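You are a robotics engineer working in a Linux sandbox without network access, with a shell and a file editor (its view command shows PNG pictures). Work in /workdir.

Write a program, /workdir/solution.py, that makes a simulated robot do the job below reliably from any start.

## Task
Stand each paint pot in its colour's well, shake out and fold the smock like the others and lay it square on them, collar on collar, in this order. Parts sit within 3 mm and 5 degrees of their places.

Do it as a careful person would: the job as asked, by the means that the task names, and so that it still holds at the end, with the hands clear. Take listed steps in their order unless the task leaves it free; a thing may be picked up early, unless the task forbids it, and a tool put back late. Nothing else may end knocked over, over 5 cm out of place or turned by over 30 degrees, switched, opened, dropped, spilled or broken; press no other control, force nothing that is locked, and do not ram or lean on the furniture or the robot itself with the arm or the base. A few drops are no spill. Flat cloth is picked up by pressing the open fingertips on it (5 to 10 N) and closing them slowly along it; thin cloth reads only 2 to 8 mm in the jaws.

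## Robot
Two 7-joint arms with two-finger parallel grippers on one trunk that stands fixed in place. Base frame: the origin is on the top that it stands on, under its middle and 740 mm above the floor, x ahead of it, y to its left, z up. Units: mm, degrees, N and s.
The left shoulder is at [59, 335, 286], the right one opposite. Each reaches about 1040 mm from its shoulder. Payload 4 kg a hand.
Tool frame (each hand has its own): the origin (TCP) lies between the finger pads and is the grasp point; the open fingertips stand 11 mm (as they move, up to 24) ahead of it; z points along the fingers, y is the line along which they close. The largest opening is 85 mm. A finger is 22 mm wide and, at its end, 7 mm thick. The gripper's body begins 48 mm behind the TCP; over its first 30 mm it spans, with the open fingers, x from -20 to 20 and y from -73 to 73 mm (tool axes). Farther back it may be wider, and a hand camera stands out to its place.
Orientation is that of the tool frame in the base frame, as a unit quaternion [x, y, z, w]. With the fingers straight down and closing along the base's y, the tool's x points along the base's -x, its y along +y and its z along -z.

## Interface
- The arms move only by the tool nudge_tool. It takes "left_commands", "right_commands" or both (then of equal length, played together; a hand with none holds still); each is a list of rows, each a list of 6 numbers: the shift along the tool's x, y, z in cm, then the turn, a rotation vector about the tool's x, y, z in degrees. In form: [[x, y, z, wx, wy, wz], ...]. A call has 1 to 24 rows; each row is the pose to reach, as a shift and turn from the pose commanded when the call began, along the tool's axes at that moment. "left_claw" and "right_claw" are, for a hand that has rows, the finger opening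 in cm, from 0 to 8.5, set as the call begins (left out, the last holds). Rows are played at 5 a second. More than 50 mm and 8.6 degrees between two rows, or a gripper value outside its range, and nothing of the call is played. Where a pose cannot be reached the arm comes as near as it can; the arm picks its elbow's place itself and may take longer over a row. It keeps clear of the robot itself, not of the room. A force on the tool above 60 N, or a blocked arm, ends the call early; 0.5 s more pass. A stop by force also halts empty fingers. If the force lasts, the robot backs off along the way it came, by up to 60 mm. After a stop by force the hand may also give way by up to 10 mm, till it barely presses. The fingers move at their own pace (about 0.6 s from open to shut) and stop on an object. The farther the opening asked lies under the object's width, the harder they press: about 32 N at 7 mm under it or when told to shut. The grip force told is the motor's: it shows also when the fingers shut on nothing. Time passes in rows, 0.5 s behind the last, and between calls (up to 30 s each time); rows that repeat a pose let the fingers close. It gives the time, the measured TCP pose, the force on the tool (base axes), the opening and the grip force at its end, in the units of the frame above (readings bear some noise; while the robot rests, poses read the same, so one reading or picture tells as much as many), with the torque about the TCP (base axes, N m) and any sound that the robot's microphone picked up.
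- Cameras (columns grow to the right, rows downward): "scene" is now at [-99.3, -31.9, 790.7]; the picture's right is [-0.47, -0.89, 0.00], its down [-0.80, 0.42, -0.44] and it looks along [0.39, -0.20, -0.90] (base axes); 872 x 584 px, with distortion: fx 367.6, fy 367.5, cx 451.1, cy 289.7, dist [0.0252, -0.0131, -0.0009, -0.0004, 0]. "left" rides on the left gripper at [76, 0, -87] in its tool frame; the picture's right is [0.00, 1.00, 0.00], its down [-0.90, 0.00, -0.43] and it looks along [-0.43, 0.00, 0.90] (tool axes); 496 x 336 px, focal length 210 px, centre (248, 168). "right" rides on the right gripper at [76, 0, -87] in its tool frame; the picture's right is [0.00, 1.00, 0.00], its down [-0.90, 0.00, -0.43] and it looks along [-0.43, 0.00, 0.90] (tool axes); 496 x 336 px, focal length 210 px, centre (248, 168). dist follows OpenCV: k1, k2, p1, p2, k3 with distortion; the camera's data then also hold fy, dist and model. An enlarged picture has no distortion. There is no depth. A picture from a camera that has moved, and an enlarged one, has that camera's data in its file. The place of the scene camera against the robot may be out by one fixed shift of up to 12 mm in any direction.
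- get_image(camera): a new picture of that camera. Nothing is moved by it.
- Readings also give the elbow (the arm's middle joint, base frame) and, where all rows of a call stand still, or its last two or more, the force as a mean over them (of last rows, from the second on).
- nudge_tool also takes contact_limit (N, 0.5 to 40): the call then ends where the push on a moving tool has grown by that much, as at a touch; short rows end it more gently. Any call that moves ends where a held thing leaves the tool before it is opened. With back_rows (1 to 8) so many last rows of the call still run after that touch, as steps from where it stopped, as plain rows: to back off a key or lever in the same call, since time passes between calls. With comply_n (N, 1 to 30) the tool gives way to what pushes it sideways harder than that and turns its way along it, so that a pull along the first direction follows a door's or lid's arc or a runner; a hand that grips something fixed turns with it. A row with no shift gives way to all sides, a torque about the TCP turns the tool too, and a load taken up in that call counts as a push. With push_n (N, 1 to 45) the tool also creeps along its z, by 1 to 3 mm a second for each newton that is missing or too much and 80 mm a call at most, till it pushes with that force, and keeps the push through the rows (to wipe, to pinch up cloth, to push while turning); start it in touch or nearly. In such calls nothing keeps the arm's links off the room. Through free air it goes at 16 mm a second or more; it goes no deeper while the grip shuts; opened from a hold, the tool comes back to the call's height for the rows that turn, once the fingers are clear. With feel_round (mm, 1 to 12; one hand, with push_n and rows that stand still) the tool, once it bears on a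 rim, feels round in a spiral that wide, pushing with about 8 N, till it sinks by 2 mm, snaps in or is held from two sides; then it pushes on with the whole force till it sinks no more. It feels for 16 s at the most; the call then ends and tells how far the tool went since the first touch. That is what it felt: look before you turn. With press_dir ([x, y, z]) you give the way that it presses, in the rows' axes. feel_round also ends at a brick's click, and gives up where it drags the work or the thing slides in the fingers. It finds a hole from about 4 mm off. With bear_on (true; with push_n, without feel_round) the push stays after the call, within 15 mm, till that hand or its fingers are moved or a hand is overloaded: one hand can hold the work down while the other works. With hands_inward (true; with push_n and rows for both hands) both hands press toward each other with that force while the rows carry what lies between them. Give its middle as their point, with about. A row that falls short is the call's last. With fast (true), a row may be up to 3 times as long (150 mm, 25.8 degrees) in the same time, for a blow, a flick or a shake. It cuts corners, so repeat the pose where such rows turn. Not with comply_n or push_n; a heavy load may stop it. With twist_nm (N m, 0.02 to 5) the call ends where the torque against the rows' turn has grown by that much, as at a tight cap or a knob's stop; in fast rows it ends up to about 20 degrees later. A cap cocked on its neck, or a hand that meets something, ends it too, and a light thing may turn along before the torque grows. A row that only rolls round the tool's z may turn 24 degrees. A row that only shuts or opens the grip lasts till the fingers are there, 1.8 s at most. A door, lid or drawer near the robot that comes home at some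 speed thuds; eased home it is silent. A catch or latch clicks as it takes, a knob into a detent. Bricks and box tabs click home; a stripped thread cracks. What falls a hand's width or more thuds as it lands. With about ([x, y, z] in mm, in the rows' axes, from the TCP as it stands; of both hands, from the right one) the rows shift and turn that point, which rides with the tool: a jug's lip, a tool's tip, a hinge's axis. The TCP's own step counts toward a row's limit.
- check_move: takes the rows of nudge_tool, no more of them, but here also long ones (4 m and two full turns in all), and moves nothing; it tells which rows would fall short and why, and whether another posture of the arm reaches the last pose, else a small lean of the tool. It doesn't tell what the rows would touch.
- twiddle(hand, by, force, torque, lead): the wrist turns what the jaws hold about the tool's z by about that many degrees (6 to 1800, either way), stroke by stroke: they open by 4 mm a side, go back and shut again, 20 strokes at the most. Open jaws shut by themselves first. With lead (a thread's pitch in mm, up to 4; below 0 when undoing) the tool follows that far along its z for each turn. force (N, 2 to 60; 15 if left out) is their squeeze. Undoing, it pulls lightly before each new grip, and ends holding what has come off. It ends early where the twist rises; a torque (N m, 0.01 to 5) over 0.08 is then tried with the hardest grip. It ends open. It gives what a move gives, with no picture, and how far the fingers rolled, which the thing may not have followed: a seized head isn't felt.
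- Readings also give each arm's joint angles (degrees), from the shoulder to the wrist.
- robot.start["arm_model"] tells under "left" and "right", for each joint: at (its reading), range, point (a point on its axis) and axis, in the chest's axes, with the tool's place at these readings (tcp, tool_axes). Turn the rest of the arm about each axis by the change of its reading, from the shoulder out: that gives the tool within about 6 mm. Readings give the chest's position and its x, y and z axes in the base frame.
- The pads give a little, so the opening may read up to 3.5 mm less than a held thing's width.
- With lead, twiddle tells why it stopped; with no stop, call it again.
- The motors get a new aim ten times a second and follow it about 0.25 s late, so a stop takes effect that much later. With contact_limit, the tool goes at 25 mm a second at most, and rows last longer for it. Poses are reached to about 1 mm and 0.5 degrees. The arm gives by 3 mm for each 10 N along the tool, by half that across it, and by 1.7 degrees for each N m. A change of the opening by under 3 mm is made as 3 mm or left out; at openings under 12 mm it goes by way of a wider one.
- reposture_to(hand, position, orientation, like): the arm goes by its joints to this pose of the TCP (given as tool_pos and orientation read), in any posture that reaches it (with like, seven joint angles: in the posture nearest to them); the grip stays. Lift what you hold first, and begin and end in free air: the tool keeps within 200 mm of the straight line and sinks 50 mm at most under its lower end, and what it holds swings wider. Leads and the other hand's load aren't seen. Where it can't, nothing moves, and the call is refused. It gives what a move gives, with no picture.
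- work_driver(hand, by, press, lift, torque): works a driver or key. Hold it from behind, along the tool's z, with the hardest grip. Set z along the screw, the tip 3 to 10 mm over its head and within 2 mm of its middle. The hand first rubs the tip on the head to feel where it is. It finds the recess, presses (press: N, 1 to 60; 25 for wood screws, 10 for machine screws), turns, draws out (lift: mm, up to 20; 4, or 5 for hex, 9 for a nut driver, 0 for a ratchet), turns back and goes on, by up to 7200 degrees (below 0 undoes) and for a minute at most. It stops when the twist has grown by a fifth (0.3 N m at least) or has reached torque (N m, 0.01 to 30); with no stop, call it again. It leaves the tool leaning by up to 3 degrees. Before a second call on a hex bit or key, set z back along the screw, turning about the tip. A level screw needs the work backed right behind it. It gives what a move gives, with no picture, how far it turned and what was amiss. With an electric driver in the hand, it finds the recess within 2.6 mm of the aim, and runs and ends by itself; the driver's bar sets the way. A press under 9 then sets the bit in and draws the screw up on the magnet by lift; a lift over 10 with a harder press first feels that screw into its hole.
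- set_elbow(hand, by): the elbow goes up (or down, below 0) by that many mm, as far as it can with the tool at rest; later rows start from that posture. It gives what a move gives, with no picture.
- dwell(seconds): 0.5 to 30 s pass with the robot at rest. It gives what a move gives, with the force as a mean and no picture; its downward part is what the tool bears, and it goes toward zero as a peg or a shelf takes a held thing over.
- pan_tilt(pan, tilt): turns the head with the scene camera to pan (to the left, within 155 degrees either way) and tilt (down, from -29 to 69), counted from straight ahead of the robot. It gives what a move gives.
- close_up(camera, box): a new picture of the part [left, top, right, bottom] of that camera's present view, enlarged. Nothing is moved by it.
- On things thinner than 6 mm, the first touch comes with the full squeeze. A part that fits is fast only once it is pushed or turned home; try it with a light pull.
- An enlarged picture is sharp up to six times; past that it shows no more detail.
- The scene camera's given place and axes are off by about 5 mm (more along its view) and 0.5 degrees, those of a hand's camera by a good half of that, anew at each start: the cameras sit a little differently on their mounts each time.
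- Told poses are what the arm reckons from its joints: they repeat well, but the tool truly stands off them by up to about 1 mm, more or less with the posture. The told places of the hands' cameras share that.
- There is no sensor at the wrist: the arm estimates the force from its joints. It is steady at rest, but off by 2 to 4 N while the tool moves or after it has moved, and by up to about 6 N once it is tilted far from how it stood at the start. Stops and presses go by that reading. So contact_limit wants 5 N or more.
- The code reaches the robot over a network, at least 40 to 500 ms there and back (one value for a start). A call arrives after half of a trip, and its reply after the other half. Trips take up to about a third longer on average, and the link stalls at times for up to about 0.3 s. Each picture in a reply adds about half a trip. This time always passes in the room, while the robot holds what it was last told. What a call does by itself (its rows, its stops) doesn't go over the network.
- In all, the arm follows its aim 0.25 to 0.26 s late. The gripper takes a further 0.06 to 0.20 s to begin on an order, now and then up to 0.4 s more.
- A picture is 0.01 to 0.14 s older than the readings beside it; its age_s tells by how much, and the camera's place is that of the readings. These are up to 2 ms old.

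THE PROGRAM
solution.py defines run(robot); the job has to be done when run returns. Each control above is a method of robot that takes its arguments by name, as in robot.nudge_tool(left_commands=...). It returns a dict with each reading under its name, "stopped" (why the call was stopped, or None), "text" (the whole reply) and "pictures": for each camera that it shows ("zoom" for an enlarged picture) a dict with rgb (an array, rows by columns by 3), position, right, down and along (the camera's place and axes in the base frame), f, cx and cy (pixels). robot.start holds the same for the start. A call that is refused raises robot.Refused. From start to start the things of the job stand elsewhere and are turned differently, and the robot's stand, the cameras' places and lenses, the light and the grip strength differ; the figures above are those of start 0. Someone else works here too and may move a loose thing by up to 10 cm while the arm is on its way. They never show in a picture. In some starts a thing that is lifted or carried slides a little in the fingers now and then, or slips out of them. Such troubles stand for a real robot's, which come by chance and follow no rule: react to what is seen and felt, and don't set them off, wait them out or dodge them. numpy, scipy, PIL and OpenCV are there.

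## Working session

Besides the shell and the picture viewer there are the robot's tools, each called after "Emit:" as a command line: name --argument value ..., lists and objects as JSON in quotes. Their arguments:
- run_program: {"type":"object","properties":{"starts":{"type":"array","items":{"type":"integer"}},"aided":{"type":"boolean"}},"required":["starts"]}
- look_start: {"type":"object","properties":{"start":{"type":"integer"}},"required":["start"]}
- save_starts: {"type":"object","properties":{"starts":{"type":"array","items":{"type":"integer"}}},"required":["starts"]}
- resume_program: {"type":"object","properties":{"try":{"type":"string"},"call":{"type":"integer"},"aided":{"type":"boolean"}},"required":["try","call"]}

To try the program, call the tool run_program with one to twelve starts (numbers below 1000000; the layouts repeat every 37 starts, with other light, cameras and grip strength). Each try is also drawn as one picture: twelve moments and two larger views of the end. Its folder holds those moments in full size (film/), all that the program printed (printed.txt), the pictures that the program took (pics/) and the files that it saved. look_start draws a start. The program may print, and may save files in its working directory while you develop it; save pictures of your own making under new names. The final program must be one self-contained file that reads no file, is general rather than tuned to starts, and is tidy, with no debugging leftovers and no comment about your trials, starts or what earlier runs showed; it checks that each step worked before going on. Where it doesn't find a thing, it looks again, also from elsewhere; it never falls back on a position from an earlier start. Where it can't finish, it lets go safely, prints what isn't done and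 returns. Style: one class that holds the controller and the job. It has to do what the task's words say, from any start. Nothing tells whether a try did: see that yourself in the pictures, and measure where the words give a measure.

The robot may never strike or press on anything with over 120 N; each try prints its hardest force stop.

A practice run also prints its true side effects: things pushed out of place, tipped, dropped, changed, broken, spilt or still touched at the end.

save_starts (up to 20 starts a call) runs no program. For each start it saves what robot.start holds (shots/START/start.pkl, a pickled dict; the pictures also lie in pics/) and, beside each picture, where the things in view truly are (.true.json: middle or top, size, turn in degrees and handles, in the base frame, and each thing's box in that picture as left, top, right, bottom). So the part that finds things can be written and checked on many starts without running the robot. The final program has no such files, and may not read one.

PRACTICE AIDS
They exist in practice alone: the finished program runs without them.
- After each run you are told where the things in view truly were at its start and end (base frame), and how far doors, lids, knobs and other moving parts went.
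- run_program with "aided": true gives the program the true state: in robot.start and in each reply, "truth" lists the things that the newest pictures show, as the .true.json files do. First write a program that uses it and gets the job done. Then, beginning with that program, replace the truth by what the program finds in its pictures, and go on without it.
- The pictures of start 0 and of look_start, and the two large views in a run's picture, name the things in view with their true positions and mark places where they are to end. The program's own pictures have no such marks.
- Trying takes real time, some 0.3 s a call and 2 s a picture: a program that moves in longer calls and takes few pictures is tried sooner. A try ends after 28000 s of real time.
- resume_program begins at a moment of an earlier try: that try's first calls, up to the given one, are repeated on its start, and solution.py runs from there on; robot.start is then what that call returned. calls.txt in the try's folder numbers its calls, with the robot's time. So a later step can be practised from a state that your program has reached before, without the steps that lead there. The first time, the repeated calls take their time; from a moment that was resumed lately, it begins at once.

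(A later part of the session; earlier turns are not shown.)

```bash
cd /workdir/runs; for d in 051_*; do echo "== $d $(grep -c 'NOTE route' $d/log.txt) moves"; grep -E "NOTE carry|left the tool|REFUSED|SHORT|blocked" $d/log.txt | grep -v "carry.* 105 .* 44\.[0-9] " | cut -c1-175; done 2>&1 | grep -vE "NOTE carry [a-z]+ 105 \[ *[-0-9.]+ +[-0-9.]+ +1[01][0-9]" | head -120
```

```text
== 051_start123 10 moves
NOTE carry orange 105 [286.6 116.7  97.7  60.1   2.5   4.2] [319.3 173.8  45.3  60.    0.    0. ]
   SHORT {'right': array([319.3, 173.8,  39.3,  60. ,   0. ,   0. ])}
   SHORT {'right': array([259. , 173.1,  39.8,  45. ,   0. ,   0. ])}
NOTE carry red 105 [401.7 258.3  55.6  99.    0.2  -0.1] [ 353.5 -128.8   11.7   30.     0.     0. ]
   SHORT {'right': array([ 353.5, -128.8,    5.7,   30. ,    0. ,    0. ])}
NOTE carry red 56 [ 362.4 -128.1   56.    29.6  -30.2  -17.3] [ 398.  -131.3   27.6  345.    53.1  -14.2]
   SHORT {'right': array([ 398. , -131.3,   60.6,  345. ,   53.1,  -14.2])}
NOTE carry red 56 [ 395.1 -131.5   59.5  -11.9   48.3  -14.3] [ 361.5 -128.6   11.9   29.6  -30.4  -17.3]
   SHORT {'right': array([ 361.5, -128.6,    5.9,   29.6,  -30.4,  -17.3])}
NOTE carry red 56 [ 362.  -128.8   55.3   29.8  -30.4  -17.4] [ 363.  -131.3   27.6  345.    53.1  -14.2]
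   SHORT {'right': array([ 363. , -131.3,   60.6,  345. ,   53.1,  -14.2])}
NOTE carry red 56 [ 363.2 -131.    60.3  -11.7   47.   -14.3] [ 362.5 -129.    11.9   29.6  -30.4  -17.3]
   SHORT {'right': array([ 362.5, -129. ,    5.9,   29.6,  -30.4,  -17.3])}
NOTE carry red 56 [ 363.3 -128.7   56.    29.1  -30.3  -17.1] [ 353.5 -119.    27.6   90.     0.    55. ]
   SHORT {'right': array([ 353.5, -119. ,   21.6,   90. ,    0. ,   55. ])}
NOTE carry red 105 [226.6   1.7  98.4  60.1   2.4   4.6] [259.6  57.8  45.6  60.    0.    0. ]
   SHORT {'right': array([259.6,  57.8,  39.6,  60. ,   0. ,   0. ])}
NOTE carry black 105 [272.7  10.3  97.5  45.1   3.9   3.4] [319.5  57.8  47.6  45.    0.    0. ]
   SHORT {'right': array([319.5,  57.8,  41.6,  45. ,   0. ,   0. ])}
NOTE carry blue 105 [227.1  58.9  98.1  60.    2.8   4.1] [259.8 116.3  45.8  60.    0.    0. ]
   SHORT {'right': array([259.8, 116.3,  39.8,  60. ,   0. ,   0. ])}
== 051_start125 12 moves
[53] nudge_tool  real=1.3/67 t=93.9 stopped in row 5 (right hand): the held thing left the tool; the commanded pose is now the measured one 
   SHORT {'right': array([425.9,  25.2,  61. ,  15. ,   0. ,   0. ])}
NOTE carry orange 105 [407.   48.8  56.2  67.4  -0.2  -0.1] [ 350.6 -194.5   11.7  465.    -0.     0. ]
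   SHORT {'right': array([ 350.6, -194.5,    5.7,  465. ,   -0. ,    0. ])}
NOTE carry orange 56 [ 353.  -196.9   55.6  -75.3   -8.7   34.1] [ 359.2 -199.4   27.6  330.    47.6  -27.5]
   SHORT {'right': array([ 359.2, -199.4,   45.6,  330. ,   47.6,  -27.5])}
NOTE carry orange 56 [ 359.4 -199.7   59.4  -30.1   47.3  -27.1] [ 352.9 -197.7   11.9  284.6   -8.8   33.9]
   SHORT {'right': array([ 352.9, -197.7,    5.9,  284.6,   -8.8,   33.9])}
   SHORT {'right': array([316.6,  73.1,  38.5,  60. ,   0. ,   0. ])}
NOTE carry red 105 [390.  154.5  56.   94.9  -0.3   0.2] [ 350.  -194.5   11.7   30.     0.     0. ]
   SHORT {'right': array([ 350. , -194.5,    5.7,   30. ,    0. ,    0. ])}
NOTE carry red 56 [ 353.1 -190.6   55.8   28.9  -30.4  -17. ] [ 350.  -184.7   27.6   90.     0.    55. ]
   SHORT {'right': array([ 350. , -184.7,   21.6,   90. ,    0. ,   55. ])}
   SHORT {'right': array([256.4, -43.3,  38.5,  60. ,   0. ,   0. ])}
NOTE carry black 105 [271.1 -90.3  97.5  45.3   3.6   3.2] [317.3 -41.   45.5  45.    0.    0. ]
   SHORT {'right': array([317.3, -41. ,  39.5,  45. ,   0. ,   0. ])}
   SHORT {'right': array([256.3,  15.3,  38.5,  60. ,   0. ,   0. ])}
NOTE carry green 56 [ 427.  -134.    55.8  -90.3   -0.    35.1] [ 429.2 -199.8   27.6  330.    47.6  -27.5]
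   SHORT {'right': array([ 429.2, -199.8,   21.6,  330. ,   47.6,  -27.5])}
   SHORT {'right': array([255.6,  73.2,  38.5,  45. ,   0. ,   0. ])}
== 051_start241 7 moves
NOTE carry orange 105 [284.2  14.6  96.5  60.    2.7   4.3] [316.9  71.5  43.9  60.    0.    0. ]
   SHORT {'right': array([316.9,  71.5,  37.9,  60. ,   0. ,   0. ])}
   SHORT {'right': array([257.3,  14.5,  38.5,  60. ,   0. ,   0. ])}
   SHORT {'right': array([316.9, -44.1,  38.8,  45. ,   0. ,   0. ])}
NOTE carry red 105 [211.1 -90.1  96.6  45.1   3.4   3.9] [257.5 -43.6  43.8  45.    0.    0. ]
   SHORT {'right': array([257.5, -43.6,  37.8,  45. ,   0. ,   0. ])}
NOTE carry green 56 [430.3 -77.8  55.7   3.7  -0.1   0.1] [ 352.  -231.1   11.7   15.     0.     0. ]
   SHORT {'right': array([ 352. , -231.1,    5.7,   15. ,    0. ,    0. ])}
NOTE carry green 56 [ 357.2 -231.1   56.3   14.7  -33.6   -8.9] [ 354.5 -221.6   27.6   75.    14.2   53.1]
   SHORT {'right': array([ 354.5, -221.6,   21.6,   75. ,   14.2,   53.1])}
NOTE carry green 105 [211.5  26.7  96.5  45.2   3.6   3.4] [257.1  72.2  43.5  45.    0.    0. ]
   SHORT {'right': array([257.1,  72.2,  37.5,  45. ,   0. ,   0. ])}
== 051_start247 7 moves
NOTE carry orange 105 [285.8  17.2  97.9  59.9   2.4   4.3] [320.1  74.1  45.9  60.    0.    0. ]
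   SHORT {'right': array([320.1,  74.1,  39.9,  60. ,   0. ,   0. ])}
NOTE carry green 105 [213.1  26.9  98.6  45.1   3.2   3.8] [259.8  73.7  45.8  45.    0.    0. ]
   SHORT {'right': array([259.8,  73.7,  39.8,  45. ,   0. ,   0. ])}
NOTE carry red 105 [423.6 154.7  56.   87.1  -1.9 -35. ] [361.3 268.2  27.6  45.   38.9  38.9]
   SHORT {'left': array([361.3, 268.2,  21.6,  45. ,  38.9,  38.9])}
   SHORT {'left': array([258.8, -44.6,  38.6, 300. ,   0. ,  -0. ])}
NOTE carry blue 105 [224.2  70.8  96.7 -60.1   2.5  -4.2] [258.6  13.9  43.8 300.    0.   -0. ]
   SHORT {'left': array([258.6,  13.9,  37.8, 300. ,   0. ,  -0. ])}
NOTE carry black 56 [424.5 158.9  56.   94.8   3.  -34.9] [394.7 266.1  27.6  45.   38.9  38.9]
   SHORT {'left': array([394.7, 266.1,  21.6,  45. ,  38.9,  38.9])}
   SHORT {'left': array([317.3, -42.6,  38.5, 315. ,   0. ,  -0. ])}
== 051_start249 8 moves
NOTE carry orange 105 [284.1  17.3  97.2  59.8   2.3   4.5] [317.7  74.3  43.9  60.    0.    0. ]
   SHORT {'right': array([317.7,  74.3,  37.9,  60. ,   0. ,   0. ])}
   SHORT {'right': array([257.1, -42.3,  38.9,  60. ,   0. ,   0. ])}
   SHORT {'right': array([257.4,  75.2,  38.2,  45. ,   0. ,   0. ])}
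NOTE carry blue 105 [224.4 -39.8  97.3  59.8   2.3   4.3] [256.5  16.3  45.1  60.    0.    0. ]
   SHORT {'right': array([256.5,  16.3,  39.1,  60. ,   0. ,   0. ])}
NOTE carry black 105 [424.6 -67.2  55.6 177.6  35.   -1.3] [429.7 231.7  27.6  30.   47.6  27.5]
   SHORT {'left': array([429.7, 231.7,  21.6,  30. ,  47.6,  27.5])}
NOTE carry black 56 [424.8 229.5  55.6 -14.6  -0.3   0.2] [430.4 232.1  27.4  30.   53.7  31. ]
   SHORT {'left': array([430.4, 232.1,  21.4,  30. ,  53.7,  31. ])}
NOTE carry black 56 [418.8 220.2  56.2  30.8 -30.3 -17.6] [429.7 231.7  27.6  30.   47.6  27.5]
   SHORT {'left': array([429.7, 231.7,  21.6,  30. ,  47.6,  27.5])}
   SHORT {'left': array([317.1, -41.7,  38.3, 315. ,   0. ,  -0. ])}
== 051_start254 6 moves
NOTE carry black 105 [233.6  51.1  98.2  59.8   2.2   4.7] [266.9 108.7  46.8  60.    0.    0. ]
   SHORT {'right': array([266.9, 108.7,  40.8,  60. ,   0. ,   0. ])}
NOTE carry green 105 [189.5 160.9  97.8  75.3   1.3   4.9] [205.  224.2  46.4  30.   -8.7  -5. ]
   SHORT {'right': array([205. , 224.2,  40.4,  30. ,  -8.7,  -5. ])}
NOTE carry blue 105 [188.9 102.8  98.6  74.8   1.    4.5] [205.6 166.   45.   75.    0.    0. ]
   SHORT {'right': array([205.6, 166. ,  39. ,  75. ,   0. ,   0. ])}
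   SHORT {'left': array([207.7, 109.5,  39.7, 315. ,   0. ,  -0. ])}
NOTE carry orange 56 [375.3  22.   55.7 -87.9  -1.2  35. ] [ 377.6 -121.9   27.6  300.    27.5  -47.6]
   SHORT {'left': array([ 377.6, -121.9,   21.6,  300. ,   27.5,  -47.6])}
   SHORT {'left': array([267.4, 226.4,  39.9, 330. ,  -8.7,   5. ])}
== 051_start41 9 moves
   SHORT {'right': array([265.7, -93.3,  39.5,  45. ,   0. ,   0. ])}
NOTE carry red 105 [ 226.3 -155.6   96.8  108.4   -1.6    4.6] [205.3 -93.7  43.7  45.    0.    0. ]
   SHORT {'right': array([205.3, -93.7,  37.7,  45. ,   0. ,   0. ])}
   SHORT {'right': array([205.9,  22.3,  38.5,  75. ,   0. ,   0. ])}
NOTE carry orange 56 [372.9 -67.7  55.8  90.6   0.1   0.1] [335.4 209.7  11.7 420.    0.    0. ]
   SHORT {'right': array([335.4, 209.7,   5.7, 420. ,   0. ,   0. ])}
NOTE carry orange 56 [337.5 207.7  56.  -30.3 -29.7  17.7] [340.4 218.2  27.6  60.   27.5  47.6]
   SHORT {'right': array([340.4, 218.2,  21.6,  60. ,  27.5,  47.6])}
   SHORT {'right': array([266. ,  23.3,  38.5,  45. ,   0. ,   0. ])}
NOTE carry blue 56 [373.2  48.2  55.6   0.7  -0.1  -0. ] [335.3 210.2  11.7 330.    0.   -0. ]
   SHORT {'right': array([335.3, 210.2,   5.7, 330. ,   0. ,  -0. ])}
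NOTE carry blue 56 [339.9 208.1  56.2 -30.2 -30.8  17.3] [340.3 218.7  27.6  60.   27.5  47.6]
   SHORT {'right': array([340.3, 218.7,  21.6,  60. ,  27.5,  47.6])}
   SHORT {'right': array([206. , -35.1,  38.5,  60. ,   0. ,   0. ])}
== 051_start57 6 moves
NOTE carry orange 105 [186.8 167.   98.8  59.5   2.3   4.5] [220.  224.8  43.5  60.    5.    8.7]
   SHORT {'right': array([220. , 224.8,  37.5,  60. ,   5. ,   8.7])}
NOTE carry green 105 [147.8 159.   98.6  79.7   0.6   5.2] [156.  225.2  45.2 330.  -17.3  10. ]
   SHORT {'right': array([156. , 225.2,  39.2, 330. , -17.3,  10. ])}
   SHORT {'right': array([159.7, 108.1,  38.1,  75. ,   0. ,   0. ])}
   SHORT {'right': array([219. , 107.1,  38.5,  45. ,   0. ,   0. ])}
NOTE carry blue 56 [319.5 118.3  55.8  -3.7 -34.7   2.4] [ 330.4 -120.9   27.6  315.    38.9  -38.9]
   SHORT {'left': array([ 330.4, -120.9,   21.6,  315. ,   38.9,  -38.9])}
NOTE carry blue 105 [101.  139.8  96.7  31.4   3.5   6.7] [157.8 166.4  46.1 300.  -10.   17.3]
   SHORT {'left': array([157.8, 166.4,  40.1, 300. , -10. ,  17.3])}
```

```bash
cd /workdir; ls; wc -l src/*.py; cat dev/final.py; grep -n -i "short" runs/051_start123/log.txt | head -20
```

```text
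__pycache__
dev
pics
runs
shots
sol_049.py
solution.py
src
src_bak1
src_bak10
src_bak2
src_bak3
src_bak4
src_bak5
src_bak6
src_bak7
src_bak8
src_bak9
start0
  392 src/a_head.py
  309 src/b_core.py
  422 src/c_pots.py
  573 src/d_cloth.py
    9 src/z_note.py
 1705 total
import glob, re
src=''.join(open(f).read() for f in sorted(glob.glob('/workdir/src/*.py')) if 'z_note' not in f)
src=''.join(l for l in src.splitlines(True) if not re.match(r'\s*self\.(note|keep|memo)\(', l))
src=src.rstrip('\n')+'\n\n\ndef run(robot):\n    Job(robot).run()\n'
open('/workdir/solution.py','w').write(src)
136:   SHORT {'right': array([319.3, 173.8,  39.3,  60. ,   0. ,   0. ])}
180:   SHORT {'right': array([259. , 173.1,  39.8,  45. ,   0. ,   0. ])}
217:   SHORT {'right': array([ 353.5, -128.8,    5.7,   30. ,    0. ,    0. ])}
239:   SHORT {'right': array([ 398. , -131.3,   60.6,  345. ,   53.1,  -14.2])}
249:   SHORT {'right': array([ 361.5, -128.6,    5.9,   29.6,  -30.4,  -17.3])}
273:   SHORT {'right': array([ 363. , -131.3,   60.6,  345. ,   53.1,  -14.2])}
283:   SHORT {'right': array([ 362.5, -129. ,    5.9,   29.6,  -30.4,  -17.3])}
311:   SHORT {'right': array([ 353.5, -119. ,   21.6,   90. ,    0. ,   55. ])}
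346:   SHORT {'right': array([259.6,  57.8,  39.6,  60. ,   0. ,   0. ])}
390:   SHORT {'right': array([319.5,  57.8,  41.6,  45. ,   0. ,   0. ])}
437:   SHORT {'right': array([259.8, 116.3,  39.8,  60. ,   0. ,   0. ])}
```

```bash
cd /workdir; cat src/a_head.py src/b_core.py
```

```text
"""Stand the paint pots in their wells, then shake out, fold and stack the smock.

Lengths are in mm and angles in degrees, in the robot's base frame. A hand pose is
[x, y, z, yaw, lean x, lean y]: the point of the shut fingertips, the heading of the
camera side with the fingers down, and the way the fingers then swing from the vertical.
"""
import itertools

import cv2
import numpy as np
from scipy.interpolate import CubicHermiteSpline
from scipy.optimize import least_squares
from scipy.spatial.transform import Rotation

HANDS = ('left', 'right')
OTHER = {'left': 'right', 'right': 'left'}

# The robot
UPPER_ARM, FOREARM, WRIST_TO_TIP, TCP_TO_TIP, PAD_TO_TIP = 421, 314, 334, 24, 12
CAMERA_FROM_TIP = np.array([76., 0., -111.])
HAND_BALLS = np.array([[0, 0, -20, 22], [0, 0, -60, 40], [0, 0, -110, 42], [72, 0, -111, 32], [45, 0, -160, 50]])
ARM_RADIUS, ARM_GAP = 48, 45
CLEAR_ROWS = 0.57   # share of a hand camera's rows that the fingers never cover

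# The pots and their holder
COLOURS = ('red', 'orange', 'green', 'blue', 'black')
POT_RADIUS, POT_HEIGHT, LID_RADIUS, LID_HEIGHT = 17.5, 45, 18.7, 10.5
HOLE_RADIUS, RING_RADIUS, BOARD_TOP, WELL_FLOOR, HOLDER_TOP = 18.2, 24, 9, 17.5, 27
HOLDER = np.array([176, 120])
PAD_HEIGHT = 39     # where the pads grip a standing pot, over its foot
CARRY_HEIGHT, LOW_CARRY = 105, 56   # of the fingertips with a pot: over the other pots, and where the way is free

# The smocks. Points on one are given from the middle of its hem: to the side, then toward the collar.
HALF_OUTLINE = np.array([[0, 0], [160, 0], [158, 255], [190, 228], [245, 300], [140, 373], [52, 422], [0, 412]])
FOLDED, PILE_BOARD, PILE_TOP, NECK_ON_PILE = np.array([189, 229]), np.array([220, 270]), 51, 107
PACKAGE = np.array([175, 211])  # the size to fold to: it spreads to that of the others when it is laid on them
HEM_WIDTH = 155     # the hem is folded narrower, so that it stays hidden under the top layer
ATTEMPTS = 5
NECK_HALF_WIDTH = 47
SHOULDERS = 320     # where the folded sides are followed, from the hem
SLEEVE_GRIP = 195   # how far to the side a sleeve is pinched
WRIST_LAG = 30      # the hands turn less than the folded smock by this much, which keeps the wrists in range


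def heading(angle):
    return np.array([np.cos(np.radians(angle)), np.sin(np.radians(angle))])


def bearing(vector):
    return np.degrees(np.arctan2(vector[1], vector[0]))


def wrap(angle):
    return (angle + 180) % 360 - 180


def across(vector):
    return np.array([-vector[1], vector[0]])


def norm(vector):
    return np.linalg.norm(vector, axis=-1)


def placed(points, frame):
    """Plane points from a frame [x, y, heading], whose second axis has that heading, in the base frame."""
    return frame[:2] + np.asarray(points) @ [heading(frame[2] - 90), heading(frame[2])]


def local(points, frame):
    return (points - frame[:2]) @ np.array([heading(frame[2] - 90), heading(frame[2])]).T


def pose(point, z, yaw, lean=(0, 0)):
    return np.array([point[0], point[1], z, yaw, lean[0], lean[1]], float)


def swing(lean):
    return Rotation.from_rotvec([lean[1], -lean[0], 0], degrees=True).as_matrix()


def axes(p):
    """The tool's axes at a pose, as the columns of a matrix."""
    c, s = heading(p[3])
    return swing(p[4:]) @ np.array([[c, s, 0], [s, -c, 0], [0, 0, -1]])


def pose_of(tip, frame):
    """The pose with these tool axes and this fingertip point."""
    flat = norm(frame[:2, 2])
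    lean = frame[:2, 2] / max(flat, 1e-9) * np.degrees(np.arctan2(flat, -frame[2, 2]))
    return pose(tip, tip[2], bearing(swing(lean).T @ frame[:, 0]), lean)


def hand_points(p, opening):
    """The points that stand out most on a hand with this opening."""
    half = opening / 2
    points = [[x, side * y, z] for side in (-1, 1) for x, y, z in (
        (-11, half + 3, -1), (11, half + 3, -1), (0, half + 14, -9), (-11, half + 14, -9), (11, half + 14, -9),
        (0, half + 22, -35), (-14, half + 32, -48), (14, half + 32, -48), (0, 60, -72),
        (95, 20, -99), (60, 20, -99), (-55, 20, -106), (80, 45, -150))]
    return p[:3] + points @ axes(p).T


def outside(points, frame, size):
    """How far plane points lie outside an oblong about a frame's origin."""
    return (abs(local(points, frame)) - size / 2).max(-1)


def lifted(points, z):
    points = np.asarray(points, float)
    return np.concatenate([points, np.full(points.shape[:-1] + (1,), float(z))], -1)


def project(picture, points):
    """Pixel places of points in space; far outside the picture for those it can't show."""
    rays = np.asarray(points, float) - picture['position']
    depth = np.maximum(rays @ picture['along'], 1e-3)
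    x, y = rays @ picture['right'] / depth, rays @ picture['down'] / depth
    r2 = np.minimum(x * x + y * y, 3)
    k1, k2, p1, p2, k3 = picture.get('dist', np.zeros(5))
    gain = 1 + k1 * r2 + k2 * r2 ** 2 + k3 * r2 ** 3
    x, y = np.clip(x, -5, 5), np.clip(y, -5, 5)
    x, y = x * gain + 2 * p1 * x * y + p2 * (r2 + 2 * x * x), y * gain + p1 * (r2 + 2 * y * y) + 2 * p2 * x * y
    return np.stack([picture['cx'] + picture['f'] * x, picture['cy'] + picture.get('fy', picture['f']) * y], -1)


def sample(picture, points):
    """Colours at a grid of points in space, with the table's colour as 1; NaN where unseen."""
    uv = project(picture, points).astype(np.float32)
    return cv2.remap(picture['tones'], uv[..., 0], uv[..., 1], cv2.INTER_LINEAR,
                     borderMode=cv2.BORDER_CONSTANT, borderValue=(np.nan,) * 3)


def grid(centre, reach, step):
    """A square grid of plane points; x grows with the row and y with the column."""
    line = np.arange(-reach, reach + step / 2, step)
    return np.stack(np.meshgrid(centre[0] + line, centre[1] + line, indexing='ij'), -1)


def coloured(tones, name):
    """Mask of the samples that have a material's colour."""
    r, g, b = np.moveaxis(tones, -1, 0)
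    if name == 'red':
        return (g < 0.5 * r) & (b < 0.55 * r) & (b > 0.7 * g) & (r > 0.35)
    if name == 'orange':
        return (g < 0.64 * r) & (b < 0.34 * r) & (b < 0.68 * g) & (r > 0.45)
    if name == 'green':
        return (r < 0.82 * g) & (b < 0.8 * g) & (g > 0.2)
    if name == 'blue':
        return (r < 0.72 * b) & (g < 0.76 * b) & (b > 0.35)
    if name == 'black':
        return (r < 0.58) & (g < 0.48) & (b < 0.52) & (np.ptp(tones, axis=-1) < 0.16)
    if name == 'beech':
        return (g > 0.53 * r) & (g < 0.72 * r) & (b >= 0.34 * r) & (b < 0.58 * r) & (r > 0.7)
    if name == 'wood':
        return (g > 0.53 * r) & (g < 0.88 * r) & (b >= 0.34 * r) & (b < 0.78 * r)
    return (abs(r - g) < 0.04 * g) & (abs(b - g) < 0.08 * g) & (g > 0.45)


def painted(tones, colour):
    """Whether samples of a pot show this colour and no other; glare may hide black."""
    return all((coloured(tones, name).mean() > 0.25) == (name == colour) for name in COLOURS if name != 'black')


def disc(radius):
    line = np.arange(-int(radius), int(radius) + 1)
    return (np.hypot(line[:, None], line) <= radius).astype(np.uint8)


def tidy(mask, close, opening):
    """Bridges gaps and drops specks of these radii (in cells)."""
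    mask = cv2.morphologyEx(mask.astype(np.uint8), cv2.MORPH_CLOSE, disc(close))
    return cv2.morphologyEx(mask, cv2.MORPH_OPEN, disc(opening)) > 0


def yellow(tones):
    """Mask of the cloth in a grid of colours; against wood it has to be the stronger in colour."""
    r, g, b = np.moveaxis(tones, -1, 0)
    strength = 1 - 2 * b / (r + g + 1e-3)
    wood = cv2.dilate(tidy((strength > 0.16) & (strength < 0.45), 0, 3).astype(np.uint8), disc(3))
    return (strength > 0.31 + 0.16 * wood) & (g > 0.64 * r) & (g < 0.98 * r) & (r > 0.2)


def blobs(mask):
    """The connected parts of a mask, with their holes filled, the largest first."""
    outlines = cv2.findContours(mask.astype(np.uint8), cv2.RETR_EXTERNAL, cv2.CHAIN_APPROX_NONE)[0]
    outlines = sorted(outlines, key=cv2.contourArea, reverse=True)[:8]
    return [cv2.drawContours(np.zeros(mask.shape, np.uint8), [o], 0, 1, -1) > 0 for o in outlines]


def rim(mask):
    return mask & (cv2.erode(mask.astype(np.uint8), disc(1)) == 0)


def climb(score, starts, steps, halvings=4):
    """The best of some rows of parameters, improved in ever smaller steps, and its score."""
    starts = np.asarray(starts, float)
    best = starts[score(starts).argmax()]
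    moves = np.array(list(itertools.product((0, -1, 1), repeat=len(best)))) * steps
    for _ in range(60):
        scores = score(best + moves)
        best = best + moves[scores.argmax()]
        if scores.argmax() == 0:
            moves, halvings = moves / 2, halvings - 1
            if halvings < 0:
                break
    return best, scores.max()


def contrast(picture, points, normals, palest=np.inf):
    """How clearly the picture shows an edge along each row of points in space, where the inside isn't too pale."""
    steps = [norm(np.log((sample(picture, points + gap * normals) + 0.05)
                         / (sample(picture, points - gap * normals) + 0.05))) for gap in (0.4, 1, 2.5)]
    inside = sample(picture, points - 1.5 * normals).min(-1) < palest
    return (inside * np.tanh(np.nan_to_num(steps) * 1.5)).mean((0, 2))


def fit_circle(picture, guess, reach, radii, free_height=False):
    """Middle and contrast of level circles about one point within reach of a guess."""
    normals = np.tile(lifted(heading(np.arange(0, 360, 7.5)).T, 0), (len(radii), 1))
    outline = np.repeat(radii, 48)[:, None] * normals
    return climb(lambda middles: contrast(picture, middles[:, None] + outline, normals),
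                 lifted(grid(guess, reach, 1).reshape(-1, 2), guess[2]), [0.5, 0.5, 4 * free_height])


def fit_held_pot(picture, foot, frame):
    """Shift (along x and z of a frame) from its expected foot, and contrast, of a pot that is gripped along y."""
    lid, base = (lifted(heading(angles).T, 0) for angles in (np.r_[130:231:5], np.r_[-50:51:5]))
    outline = np.vstack([LID_RADIUS * lid + [0, 0, POT_HEIGHT - 0.5], POT_RADIUS * base + [0, 0, 0.5]]) @ frame.T
    normals = np.vstack([lid, base]) @ frame.T

    def score(shifts):
        points = foot + (shifts @ frame[:, ::2].T)[:, None] + outline
        return contrast(picture, points, normals, 0.6) - abs(shifts) @ [1 / 100, 1 / 45]

    return climb(score, list(itertools.product(range(-9, 10), range(-14, 10))), [0.5, 0.5])


def fit_lying_pot(picture, guess):
    """Middle, heading of the lid and contrast of a lying pot that is seen from above."""
    along = np.linspace(-POT_HEIGHT / 2 + 2, POT_HEIGHT / 2 - 1.5, 16)
    radii = np.where(along > POT_HEIGHT / 2 - LID_HEIGHT, LID_RADIUS, POT_RADIUS)
    arc = heading(np.linspace(25, 155, 8)).T
    outline = np.vstack([np.c_[along, side * radii, 0 * along + 2, np.tile([0, side, 0], (16, 1))] for side in (-1, 1)]
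                        + [np.c_[np.full(8, end * POT_HEIGHT / 2), radius * arc, np.tile([end, 0, 0], (8, 1))]
                           for end, radius in ((-1, POT_RADIUS - 1), (1, LID_RADIUS - 1))])

    def score(pots):
        turns = Rotation.from_euler('z', pots[:, 3:], degrees=True).as_matrix().transpose(0, 2, 1)
        return contrast(picture, pots[:, None, :3] + outline[:, :3] @ turns, outline[:, 3:] @ turns)

    starts = [[*point, LID_RADIUS, angle] for point in grid(guess, 6, 3).reshape(-1, 2) for angle in range(0, 180, 9)]
    first = climb(score, starts, [1, 1, 3, 3])
    return max(first, climb(score, [first[0] + [0, 0, 0, 180]], [1, 1, 3, 3]), key=lambda fit: fit[1])


def smock_distance(points):
    """How far points in a smock's own frame lie outside (or, below 0, inside) its flat outline."""
    points = np.stack([abs(points[..., 0]), points[..., 1]], -1)[..., None, :]
    starts, edges = HALF_OUTLINE[:-1], np.diff(HALF_OUTLINE, axis=0)
    offsets = points - starts
    shares = np.clip((offsets * edges).sum(-1) / (edges ** 2).sum(-1), 0, 1)
    rising = offsets[..., 1] / np.where(edges[:, 1], edges[:, 1], 1e-9)
    crossings = ((rising >= 0) & (rising < 1) & (rising * edges[:, 0] > offsets[..., 0])).sum(-1)
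    return norm(offsets - shares[..., None] * edges).min(-1) * (1 - 2 * (crossings % 2))


def mirrored(points, offset, angle):
    """Plane points mirrored in the line that lies this far along a heading, and their distance past it."""
    normal = np.moveaxis(heading(angle), 0, -1)
    past = (points * normal).sum(-1) - offset
    return points - 2 * past[..., None] * normal, past


def fit_smock(outline, crease):
    """Fits a smock with one fold to outline points; gives its frame, the fold (offset, heading) and the misfit."""
    middle = outline.mean(0)
    outline = outline[::max(1, len(outline) // 110)] - middle
    distances = smock_distance(grid((0, 230), 600, 3)).astype(np.float32)

    def score(shapes):
        x, y, turn, offset, angle = shapes.T[..., None]
        images, past = mirrored(outline, offset, angle)
        c, s = heading(turn)
        layers = []
        for dx, dy in ((p[..., 0] - x, p[..., 1] - y) for p in (outline, images)):
            row, column = (((600 + d) / 3).astype(np.float32) for d in (dx * s - dy * c, dx * c + dy * s))
            layers.append(cv2.remap(distances, column, row, cv2.INTER_LINEAR, borderMode=cv2.BORDER_REPLICATE))
        return -np.minimum(abs(np.maximum(np.minimum(*layers), past)), 22).mean(-1)

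    fits = []
    offset, angle = crease[0] - middle @ heading(crease[1]), crease[1]
    for sector in range(0, 360, 60):
        starts = [[*(heading(angle) * (offset - depth) + heading(angle + 90) * aside), turn, offset, angle]
                  for turn in range(sector, sector + 60, 6) for depth in range(0, 240, 15)
                  for aside in range(-60, 61, 20)]
        fits.append(climb(score, starts, [6, 6, 3, 4, 2], 2))
    (x, y, turn, offset, angle), fit = max(fits, key=lambda fit: fit[1])
    return np.r_[middle + [x, y] - 230 * heading(turn), turn], (offset + middle @ heading(angle), angle), -fit


def straight_side(cells, rough):
    """Offset and heading of the side of a patch that faces about along a heading."""
    angles = rough + np.arange(-12, 12.1, 0.5)
    angle = angles[np.percentile((cells - cells.mean(0)) @ heading(angles), 99, axis=0).argmin()]
    return (cells @ heading(angle)).max(), angle


def outline_of(points, known, cloth):
    """The points round a patch, but for those where it goes on out of sight."""
    row, column = cv2.findContours(cloth.astype(np.uint8), cv2.RETR_EXTERNAL, cv2.CHAIN_APPROX_NONE)[0][0][:, 0, ::-1].T
    clear = cv2.erode(known.astype(np.uint8), disc(2))[row, column] > 0
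    return points[row[clear], column[clear]]


def neck_middle(cells, frame, side):
    """The middle of the neck of a smock that lies along a frame, told by the neck's tip on one side."""
    flat = local(cells, frame) * [side, 1] - [NECK_HALF_WIDTH, 0]
    flat = flat[abs(flat[:, 0]) < 32]
    if not len(flat):
        return np.full(2, np.nan)
    return placed(flat[flat[:, 1] > flat[:, 1].max() - 4].mean(0) * [side, 1], frame)
< truncated lines 324-424 >
...tion']).as_matrix()
        return pose_of(np.array(self.state[hand + '_tool_pos']) + TCP_TO_TIP * frame[:, 2], frame)

    def width(self, hand):
        return self.state[hand + '_grip_width']

    def posture(self, hand, p):
        """Elbow, wrist and the wrist's bend and roll at a pose, with the elbow at its highest."""
        fingers = axes(p)[:, 2]
        wrist = p[:3] - WRIST_TO_TIP * fingers
        span = wrist - self.shoulder[hand]
        length = np.clip(norm(span), UPPER_ARM - FOREARM + 1, UPPER_ARM + FOREARM - 1)
        corner = np.arccos((UPPER_ARM ** 2 + length ** 2 - FOREARM ** 2) / (2 * UPPER_ARM * length))
        rise = np.arctan2(span[2], norm(span[:2])) + corner
        elbow = self.shoulder[hand] + UPPER_ARM * np.r_[np.cos(rise) * heading(bearing(span)), np.sin(rise)]
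        bend = np.degrees(np.arccos(np.clip(fingers @ (wrist - elbow) / norm(wrist - elbow), -1, 1)))
        return elbow, wrist, bend, wrap(p[3] - bearing(span))

    def slack(self, hand, p):
        """By how much a pose keeps inside each of the arm's limits."""
        _, wrist, bend, _ = self.posture(hand, p)
        span = wrist - self.shoulder[hand]
        return np.array([norm(span) - 268, 705 - norm(span), norm(span[:2]) - 200, 3 * (111 - bend),
                         norm(wrist[:2] - self.shoulder[OTHER[hand]][:2]) - 200, norm(wrist[:2]) - 90])

    def in_reach(self, hand, p):
        return self.slack(hand, p).min() > 0

    def wall_room(self, p):
        """By how much the wrist keeps off the wall on the left; it needs more where the elbow is near the wall too."""
        wrist = p[:3] - WRIST_TO_TIP * axes(p)[:, 2]
        return self.left - wrist[:2] @ self.leftward - (210 if self.by_wall('left') else 130)

    def by_wall(self, hand):
        return self.left - self.shoulder[hand][:2] @ self.leftward < 175

    def gap(self, poses):
        """The least distance between the two arms, each taken as a chain of balls."""
        balls = []
        for hand, p in poses.items():
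            shoulder = self.shoulder[hand]
            joints = [shoulder * [1, 1, 0], shoulder, *self.posture(hand, p)[:2], p[:3] - 150 * axes(p)[:, 2]]
            arm = np.linspace(joints[:-1], joints[1:], 9).reshape(-1, 3)
            balls.append(np.vstack([arm, p[:3] + HAND_BALLS[:, :3] @ axes(p).T]))
        radii = np.r_[np.full(36, ARM_RADIUS), HAND_BALLS[:, 3]]
        return (norm(balls[0][:, None] - balls[1]) - radii[:, None] - radii).min()

    def feasible(self, poses):
        """The poses, leaned by as little as brings them in reach and keeps the arms apart."""
        poses = {h: self.reachable(h, p) for h, p in poses.items()}
        if len(poses) == 1 or self.gap(poses) > ARM_GAP - 3:
            return poses

        def leaned(leans):
            return {h: pose_of(p[:3], swing(lean) @ axes(p))
                    for (h, p), lean in zip(poses.items(), leans.reshape(2, 2))}

        def strain(leans):
            slack = [self.slack(h, p) - 4 for h, p in leaned(leans).items()]
            return np.r_[leans / 5, np.minimum(np.r_[self.gap(leaned(leans)) - ARM_GAP, np.ravel(slack)], 0)]

        return leaned(least_squares(strain, np.zeros(4), x_scale=10, max_nfev=20).x)

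    def reachable(self, hand, p):
        """The pose, leaned off the wall and to or from the shoulder by as little as brings it in reach."""
        outward = heading(bearing(p[:2] - self.shoulder[hand][:2]))
        frame = swing(self.leftward * np.clip(np.degrees(-self.wall_room(p) / WRIST_TO_TIP), 0, 25)) @ axes(p)
        for angle in sorted(range(-50, 86, 2), key=abs):
            leaned = pose_of(p[:3], swing(outward * angle) @ frame)
            if self.in_reach(hand, leaned):
                return leaned
        return p

    def between(self, hand, a, b, share):
        """A pose on the way from a to b; the wrist turns the way that stays inside its range."""
        roll = [self.posture(hand, p)[3] for p in (a, b)]
        swept = wrap((b[3] - roll[1]) - (a[3] - roll[0]))
        step = b - a
        step[3] = roll[1] - roll[0] + swept
        return a + share * step

    def rows(self, ways, step, turn):
        """Poses of equal number for the hands, through their waypoints, in steps that the arm takes."""
        path = [{h: self.where(h) for h in ways}]

        def steps(goals, slack):
            first, last = path[-1], self.feasible(goals)
            count = max(1, int(np.ceil(max(self.stride(first[h], last[h], step, turn) for h in ways) - slack)))
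            return [{h: self.between(h, first[h], last[h], (i + 1) / count) for h in ways} for i in range(count)]

        for waypoints in zip(*ways.values()):
            for marks in steps(dict(zip(ways, waypoints)), 0):
                path += steps(marks, 0.05)
        return {h: [row[h] for row in path[1:]] for h in ways}

    @staticmethod
    def stride(a, b, step, turn):
        first, second = axes(a), axes(b)
        shift = norm(b[:3] - a[:3] - TCP_TO_TIP * (second[:, 2] - first[:, 2]))
        angle = np.degrees(np.arccos(np.clip((np.trace(first.T @ second) - 1) / 2, -1, 1)))
        return max(shift / step, angle / turn)

    def play(self, paths, claws=None, **options):
        """Plays poses as rows; returns why the robot stopped, if it did."""
        for first in range(0, len(next(iter(paths.values()))), 24):
            arguments = dict(options)
            for hand, path in paths.items():
                here = self.where(hand)
                frame = axes(here)
                arguments[hand + '_commands'] = [
                    [*(frame.T @ (p[:3] - here[:3] - TCP_TO_TIP * (axes(p)[:, 2] - frame[:, 2])) / 10).tolist(),
                     *Rotation.from_matrix(frame.T @ axes(p)).as_rotvec(degrees=True).tolist()]
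                    for p in path[first:first + 24]]
                if claws and hand in claws:
                    arguments[hand + '_claw'] = claws[hand] / 10
            try:
                stopped = self.call('nudge_tool', **arguments)['stopped']
            except self.robot.Refused as refusal:
                stopped = str(refusal)
            if stopped:
                return stopped
        return None

    def move(self, ways, claws=None, step=44, turn=7.5, rest=0, **options):
        """Takes hands through waypoints; true if they arrive."""
        ways = {h: [w] if isinstance(w, np.ndarray) else w for h, w in ways.items()}
        paths = {h: path + path[-1:] * rest for h, path in self.rows(ways, step, turn).items()}
        if self.play(paths, claws, **options):
            return False
        return all(self.stride(self.where(h), path[-1], 12, 4) < 1 for h, path in paths.items())

    def grip(self, claws, rows=1, **options):
        arguments = {h + '_commands': [[0] * 6] * rows for h in claws}
        arguments.update({h + '_claw': width / 10 for h, width in claws.items() if width is not None})
        return self.call('nudge_tool', **arguments, **options)

    def raise_elbow(self, hand):
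        """Brings back an elbow that has drifted to the side or behind the shoulder, or a wrist that has bent over."""
        here, joints = self.where(hand), self.state[hand + '_joint angles']
        drift = self.state[hand + '_elbow'] - self.posture(hand, here)[0]
        astray = (joints[5] < 0 or joints[1] < 3 and here[2] > 300
                  or self.by_wall(hand) and drift[:2] @ self.leftward > 18)
        if astray and self.state[hand + '_gripper_force'] < 5:
            self.unwind(hand)
        elif norm(drift) > 90:
            try:
                self.call('set_elbow', hand=hand, by=250)
            except self.robot.Refused:
                pass

    def travel(self, hand, goal, claw=None, height=130):
        """Takes one hand to a pose, over the things on the table; without a new opening it carries, and goes slower."""
        self.raise_elbow(hand)
        here = self.where(hand)
        way = [goal]
        if norm(goal[:2] - here[:2]) > 15 or abs(wrap(goal[3] - here[3])) > 15:
            way = [pose(p, height, p[3], p[4:]) for p in (here, goal) if p[2] < height - 5] + way
        return self.move({hand: way}, step=28) if claw is None else self.move({hand: way}, {hand: claw})

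    def rest_pose(self, hand):
        """Where a hand waits: high over the table, clear of the pots and of the wall on the left."""
        base = self.shoulder[hand][:2]
        middle = self.holder() @ self.leftward
        side = min(middle + 380, self.left - 150) if hand == 'left' else middle - 420
        offset = np.clip(side - base @ self.leftward, *((-60, 300) if hand == 'left' else (-300, 0)))
        point = base + self.spot(np.sqrt(420 ** 2 - offset ** 2), offset)
        return pose(point, 330, bearing(point - base))

    def park(self, hand):
        goal = self.rest_pose(hand)
        if norm(self.where(hand)[:3] - goal[:3]) > 40 and (self.by_wall(hand) or not self.travel(hand, goal, 85)):
            self.unwind(hand)

    def unwind(self, hand):
        """Goes by the joints to the rest pose, with the elbow up and off the wall, and the wrist in mid range."""
        here, goal = self.where(hand), self.rest_pose(hand)
        if here[2] < 170:
            self.move({hand: pose(here, 180, here[3], here[4:])})
        elbow, _, bend, _ = self.posture(hand, goal)
        slope = np.degrees(np.arccos((elbow - self.shoulder[hand])[2] / UPPER_ARM))
        aside = 25 * self.by_wall(hand)
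        joints = [self.handed[hand] * (goal[3] - aside), slope, aside, 180 - bend - slope, 0, bend, 0]
        try:
            self.call('reposture_to', hand=hand, position=(goal[:3] + [0, 0, TCP_TO_TIP]).tolist(),
                      orientation=Rotation.from_matrix(axes(goal)).as_quat().tolist(), like=list(map(float, joints)))
        except self.robot.Refused:
            self.move({hand: goal})

    # ---------------------------------------------------------------- cameras

    def camera_pose(self, hand, point, height, yaw, pitch=0):
        """The pose that puts a hand's camera at this height over a point."""
        p = pose(point, height, yaw, heading(yaw) * pitch)
        for _ in range(3):
            p[:3] = np.r_[point, height] - axes(p) @ CAMERA_FROM_TIP
            p = self.reachable(hand, p)
        return p

    def view_pose(self, hand, point, height, yaw):
        """The steepest pose whose camera, at this height, has a point in the middle of its free view."""
        outward = heading(bearing(point[:2] - self.shoulder[hand][:2]))
        poses = []
        for angle in sorted(range(-30, 50, 2), key=abs):
            frame = swing(outward * angle) @ axes(pose(point, 0, yaw, heading(yaw) * 5))
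            sight = frame @ [-0.16, 0, 1]
            poses.append(pose_of(point + sight / sight[2] * (height - point[2]) - frame @ CAMERA_FROM_TIP, frame))
        return next((p for p in poses if self.in_reach(hand, p)), poses[0])

    def corrected(self, picture, error):
        """A hand camera's picture with the error of its mount (shift, turn; camera axes) taken out."""
        frame = np.array([picture[k] for k in ('right', 'down', 'along')]).T
        right, down, along = (frame @ Rotation.from_rotvec(error[3:], degrees=True).as_matrix()).T
        return dict(picture, position=picture['position'] + frame @ error[:3], right=right, down=down, along=along)

    def prepared(self, camera, picture, whole):
        """Adds a picture's colours as shares of the table's, which takes out the light and the cast."""
        rgb = cv2.GaussianBlur(picture['rgb'].astype(np.float32), (0, 0), 0.7)
        if whole:
            points = grid((200, -100), 900, 15)
            bare = norm(points - [150, -100]) < 450 if self.far is None else self.on_table(points, 20)
            seen = sample(dict(picture, tones=rgb), lifted(points, 0))[bare]
            r, g, b = seen.T
            seen = seen[(r < 1.14 * g) & (r > 0.75 * g) & (b > 0.68 * g) & (b < 1.1 * g) & (g > 70)]
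            if len(seen) > 60 or camera not in self.table_colour:
                self.table_colour[camera] = np.median(seen if len(seen) else rgb.reshape(-1, 3), 0)
        picture = dict(picture, tones=rgb / self.table_colour[camera])
        if camera == 'scene':
            return dict(picture, position=picture['position'] + self.scene_shift)
        return self.corrected(picture, self.mount_error[camera]) if camera in self.mount_error else picture

    def look(self, camera):
        picture = self.prepared(camera, self.call('get_image', camera=camera)['pictures'][camera], True)
        if camera != 'scene':
            picture['tones'][int(CLEAR_ROWS * len(picture['tones'])):] = np.nan
        return picture

    def enlarge(self, camera, picture, point, reach):
        """A close-up of what lies within reach of a point that the picture shows."""
        corners = project(picture, lifted(grid(point, reach, 2 * reach), point[2])).reshape(-1, 2)
        size = picture['tones'].shape[1::-1]
        low = np.clip(corners.min(0), 0, np.subtract(size, 24))
        box = [*low, *np.clip(corners.max(0), low + 24, size)]
        reply = self.call('close_up', camera=camera, box=[int(x) for x in box])
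        return self.prepared(camera, reply['pictures']['zoom'], False)

    # ---------------------------------------------------------------- the table

    def on_table(self, points, margin=0):
        """Which plane points lie between the robot and the table's far edge."""
        ahead = points @ self.forward
        return (ahead > self.far - 760) & (ahead < self.far - margin)

    def spot(self, ahead, aside):
        """The plane point with these coordinates along the table's axes."""
        return ahead * self.forward + aside * self.leftward

    def find_table(self, picture):
        """Finds the table's far edge and its axes; true if a long straight edge shows."""
        points = grid((200, -150), 1100, 4)
        tones = sample(picture, lifted(points, 0))
        top = np.any(blobs(tidy(coloured(tones, 'table'), 2, 4))[:2], 0)
        inside = cv2.erode(np.isfinite(tones[..., 0]).astype(np.uint8), disc(4)) > 0
        border = points[rim(top) & inside]
        best = 0
        for angle in np.arange(-60, 60, 0.25):
            counts, steps = np.histogram(border @ heading(angle), np.arange(250, 1000, 3))
            counts = np.convolve(counts, [1, 2, 1], 'same')
            if counts.max() > best:
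                best, self.forward, self.far = counts.max(), heading(angle), steps[counts.argmax()] + 3.5
        self.leftward = across(self.forward)
        return best > 100

    def find_wall(self, picture):
        """Takes the wall on the left to stand where the table ends, as far as pictures have shown it."""
        points = grid((200, 100), 800, 4)
        bare = tidy(coloured(sample(picture, lifted(points, 0)), 'table'), 1, 6) & self.on_table(points, 30)
        if bare.any():
            self.left = max(self.left, np.percentile(points[bare] @ self.leftward, 99.7))
```

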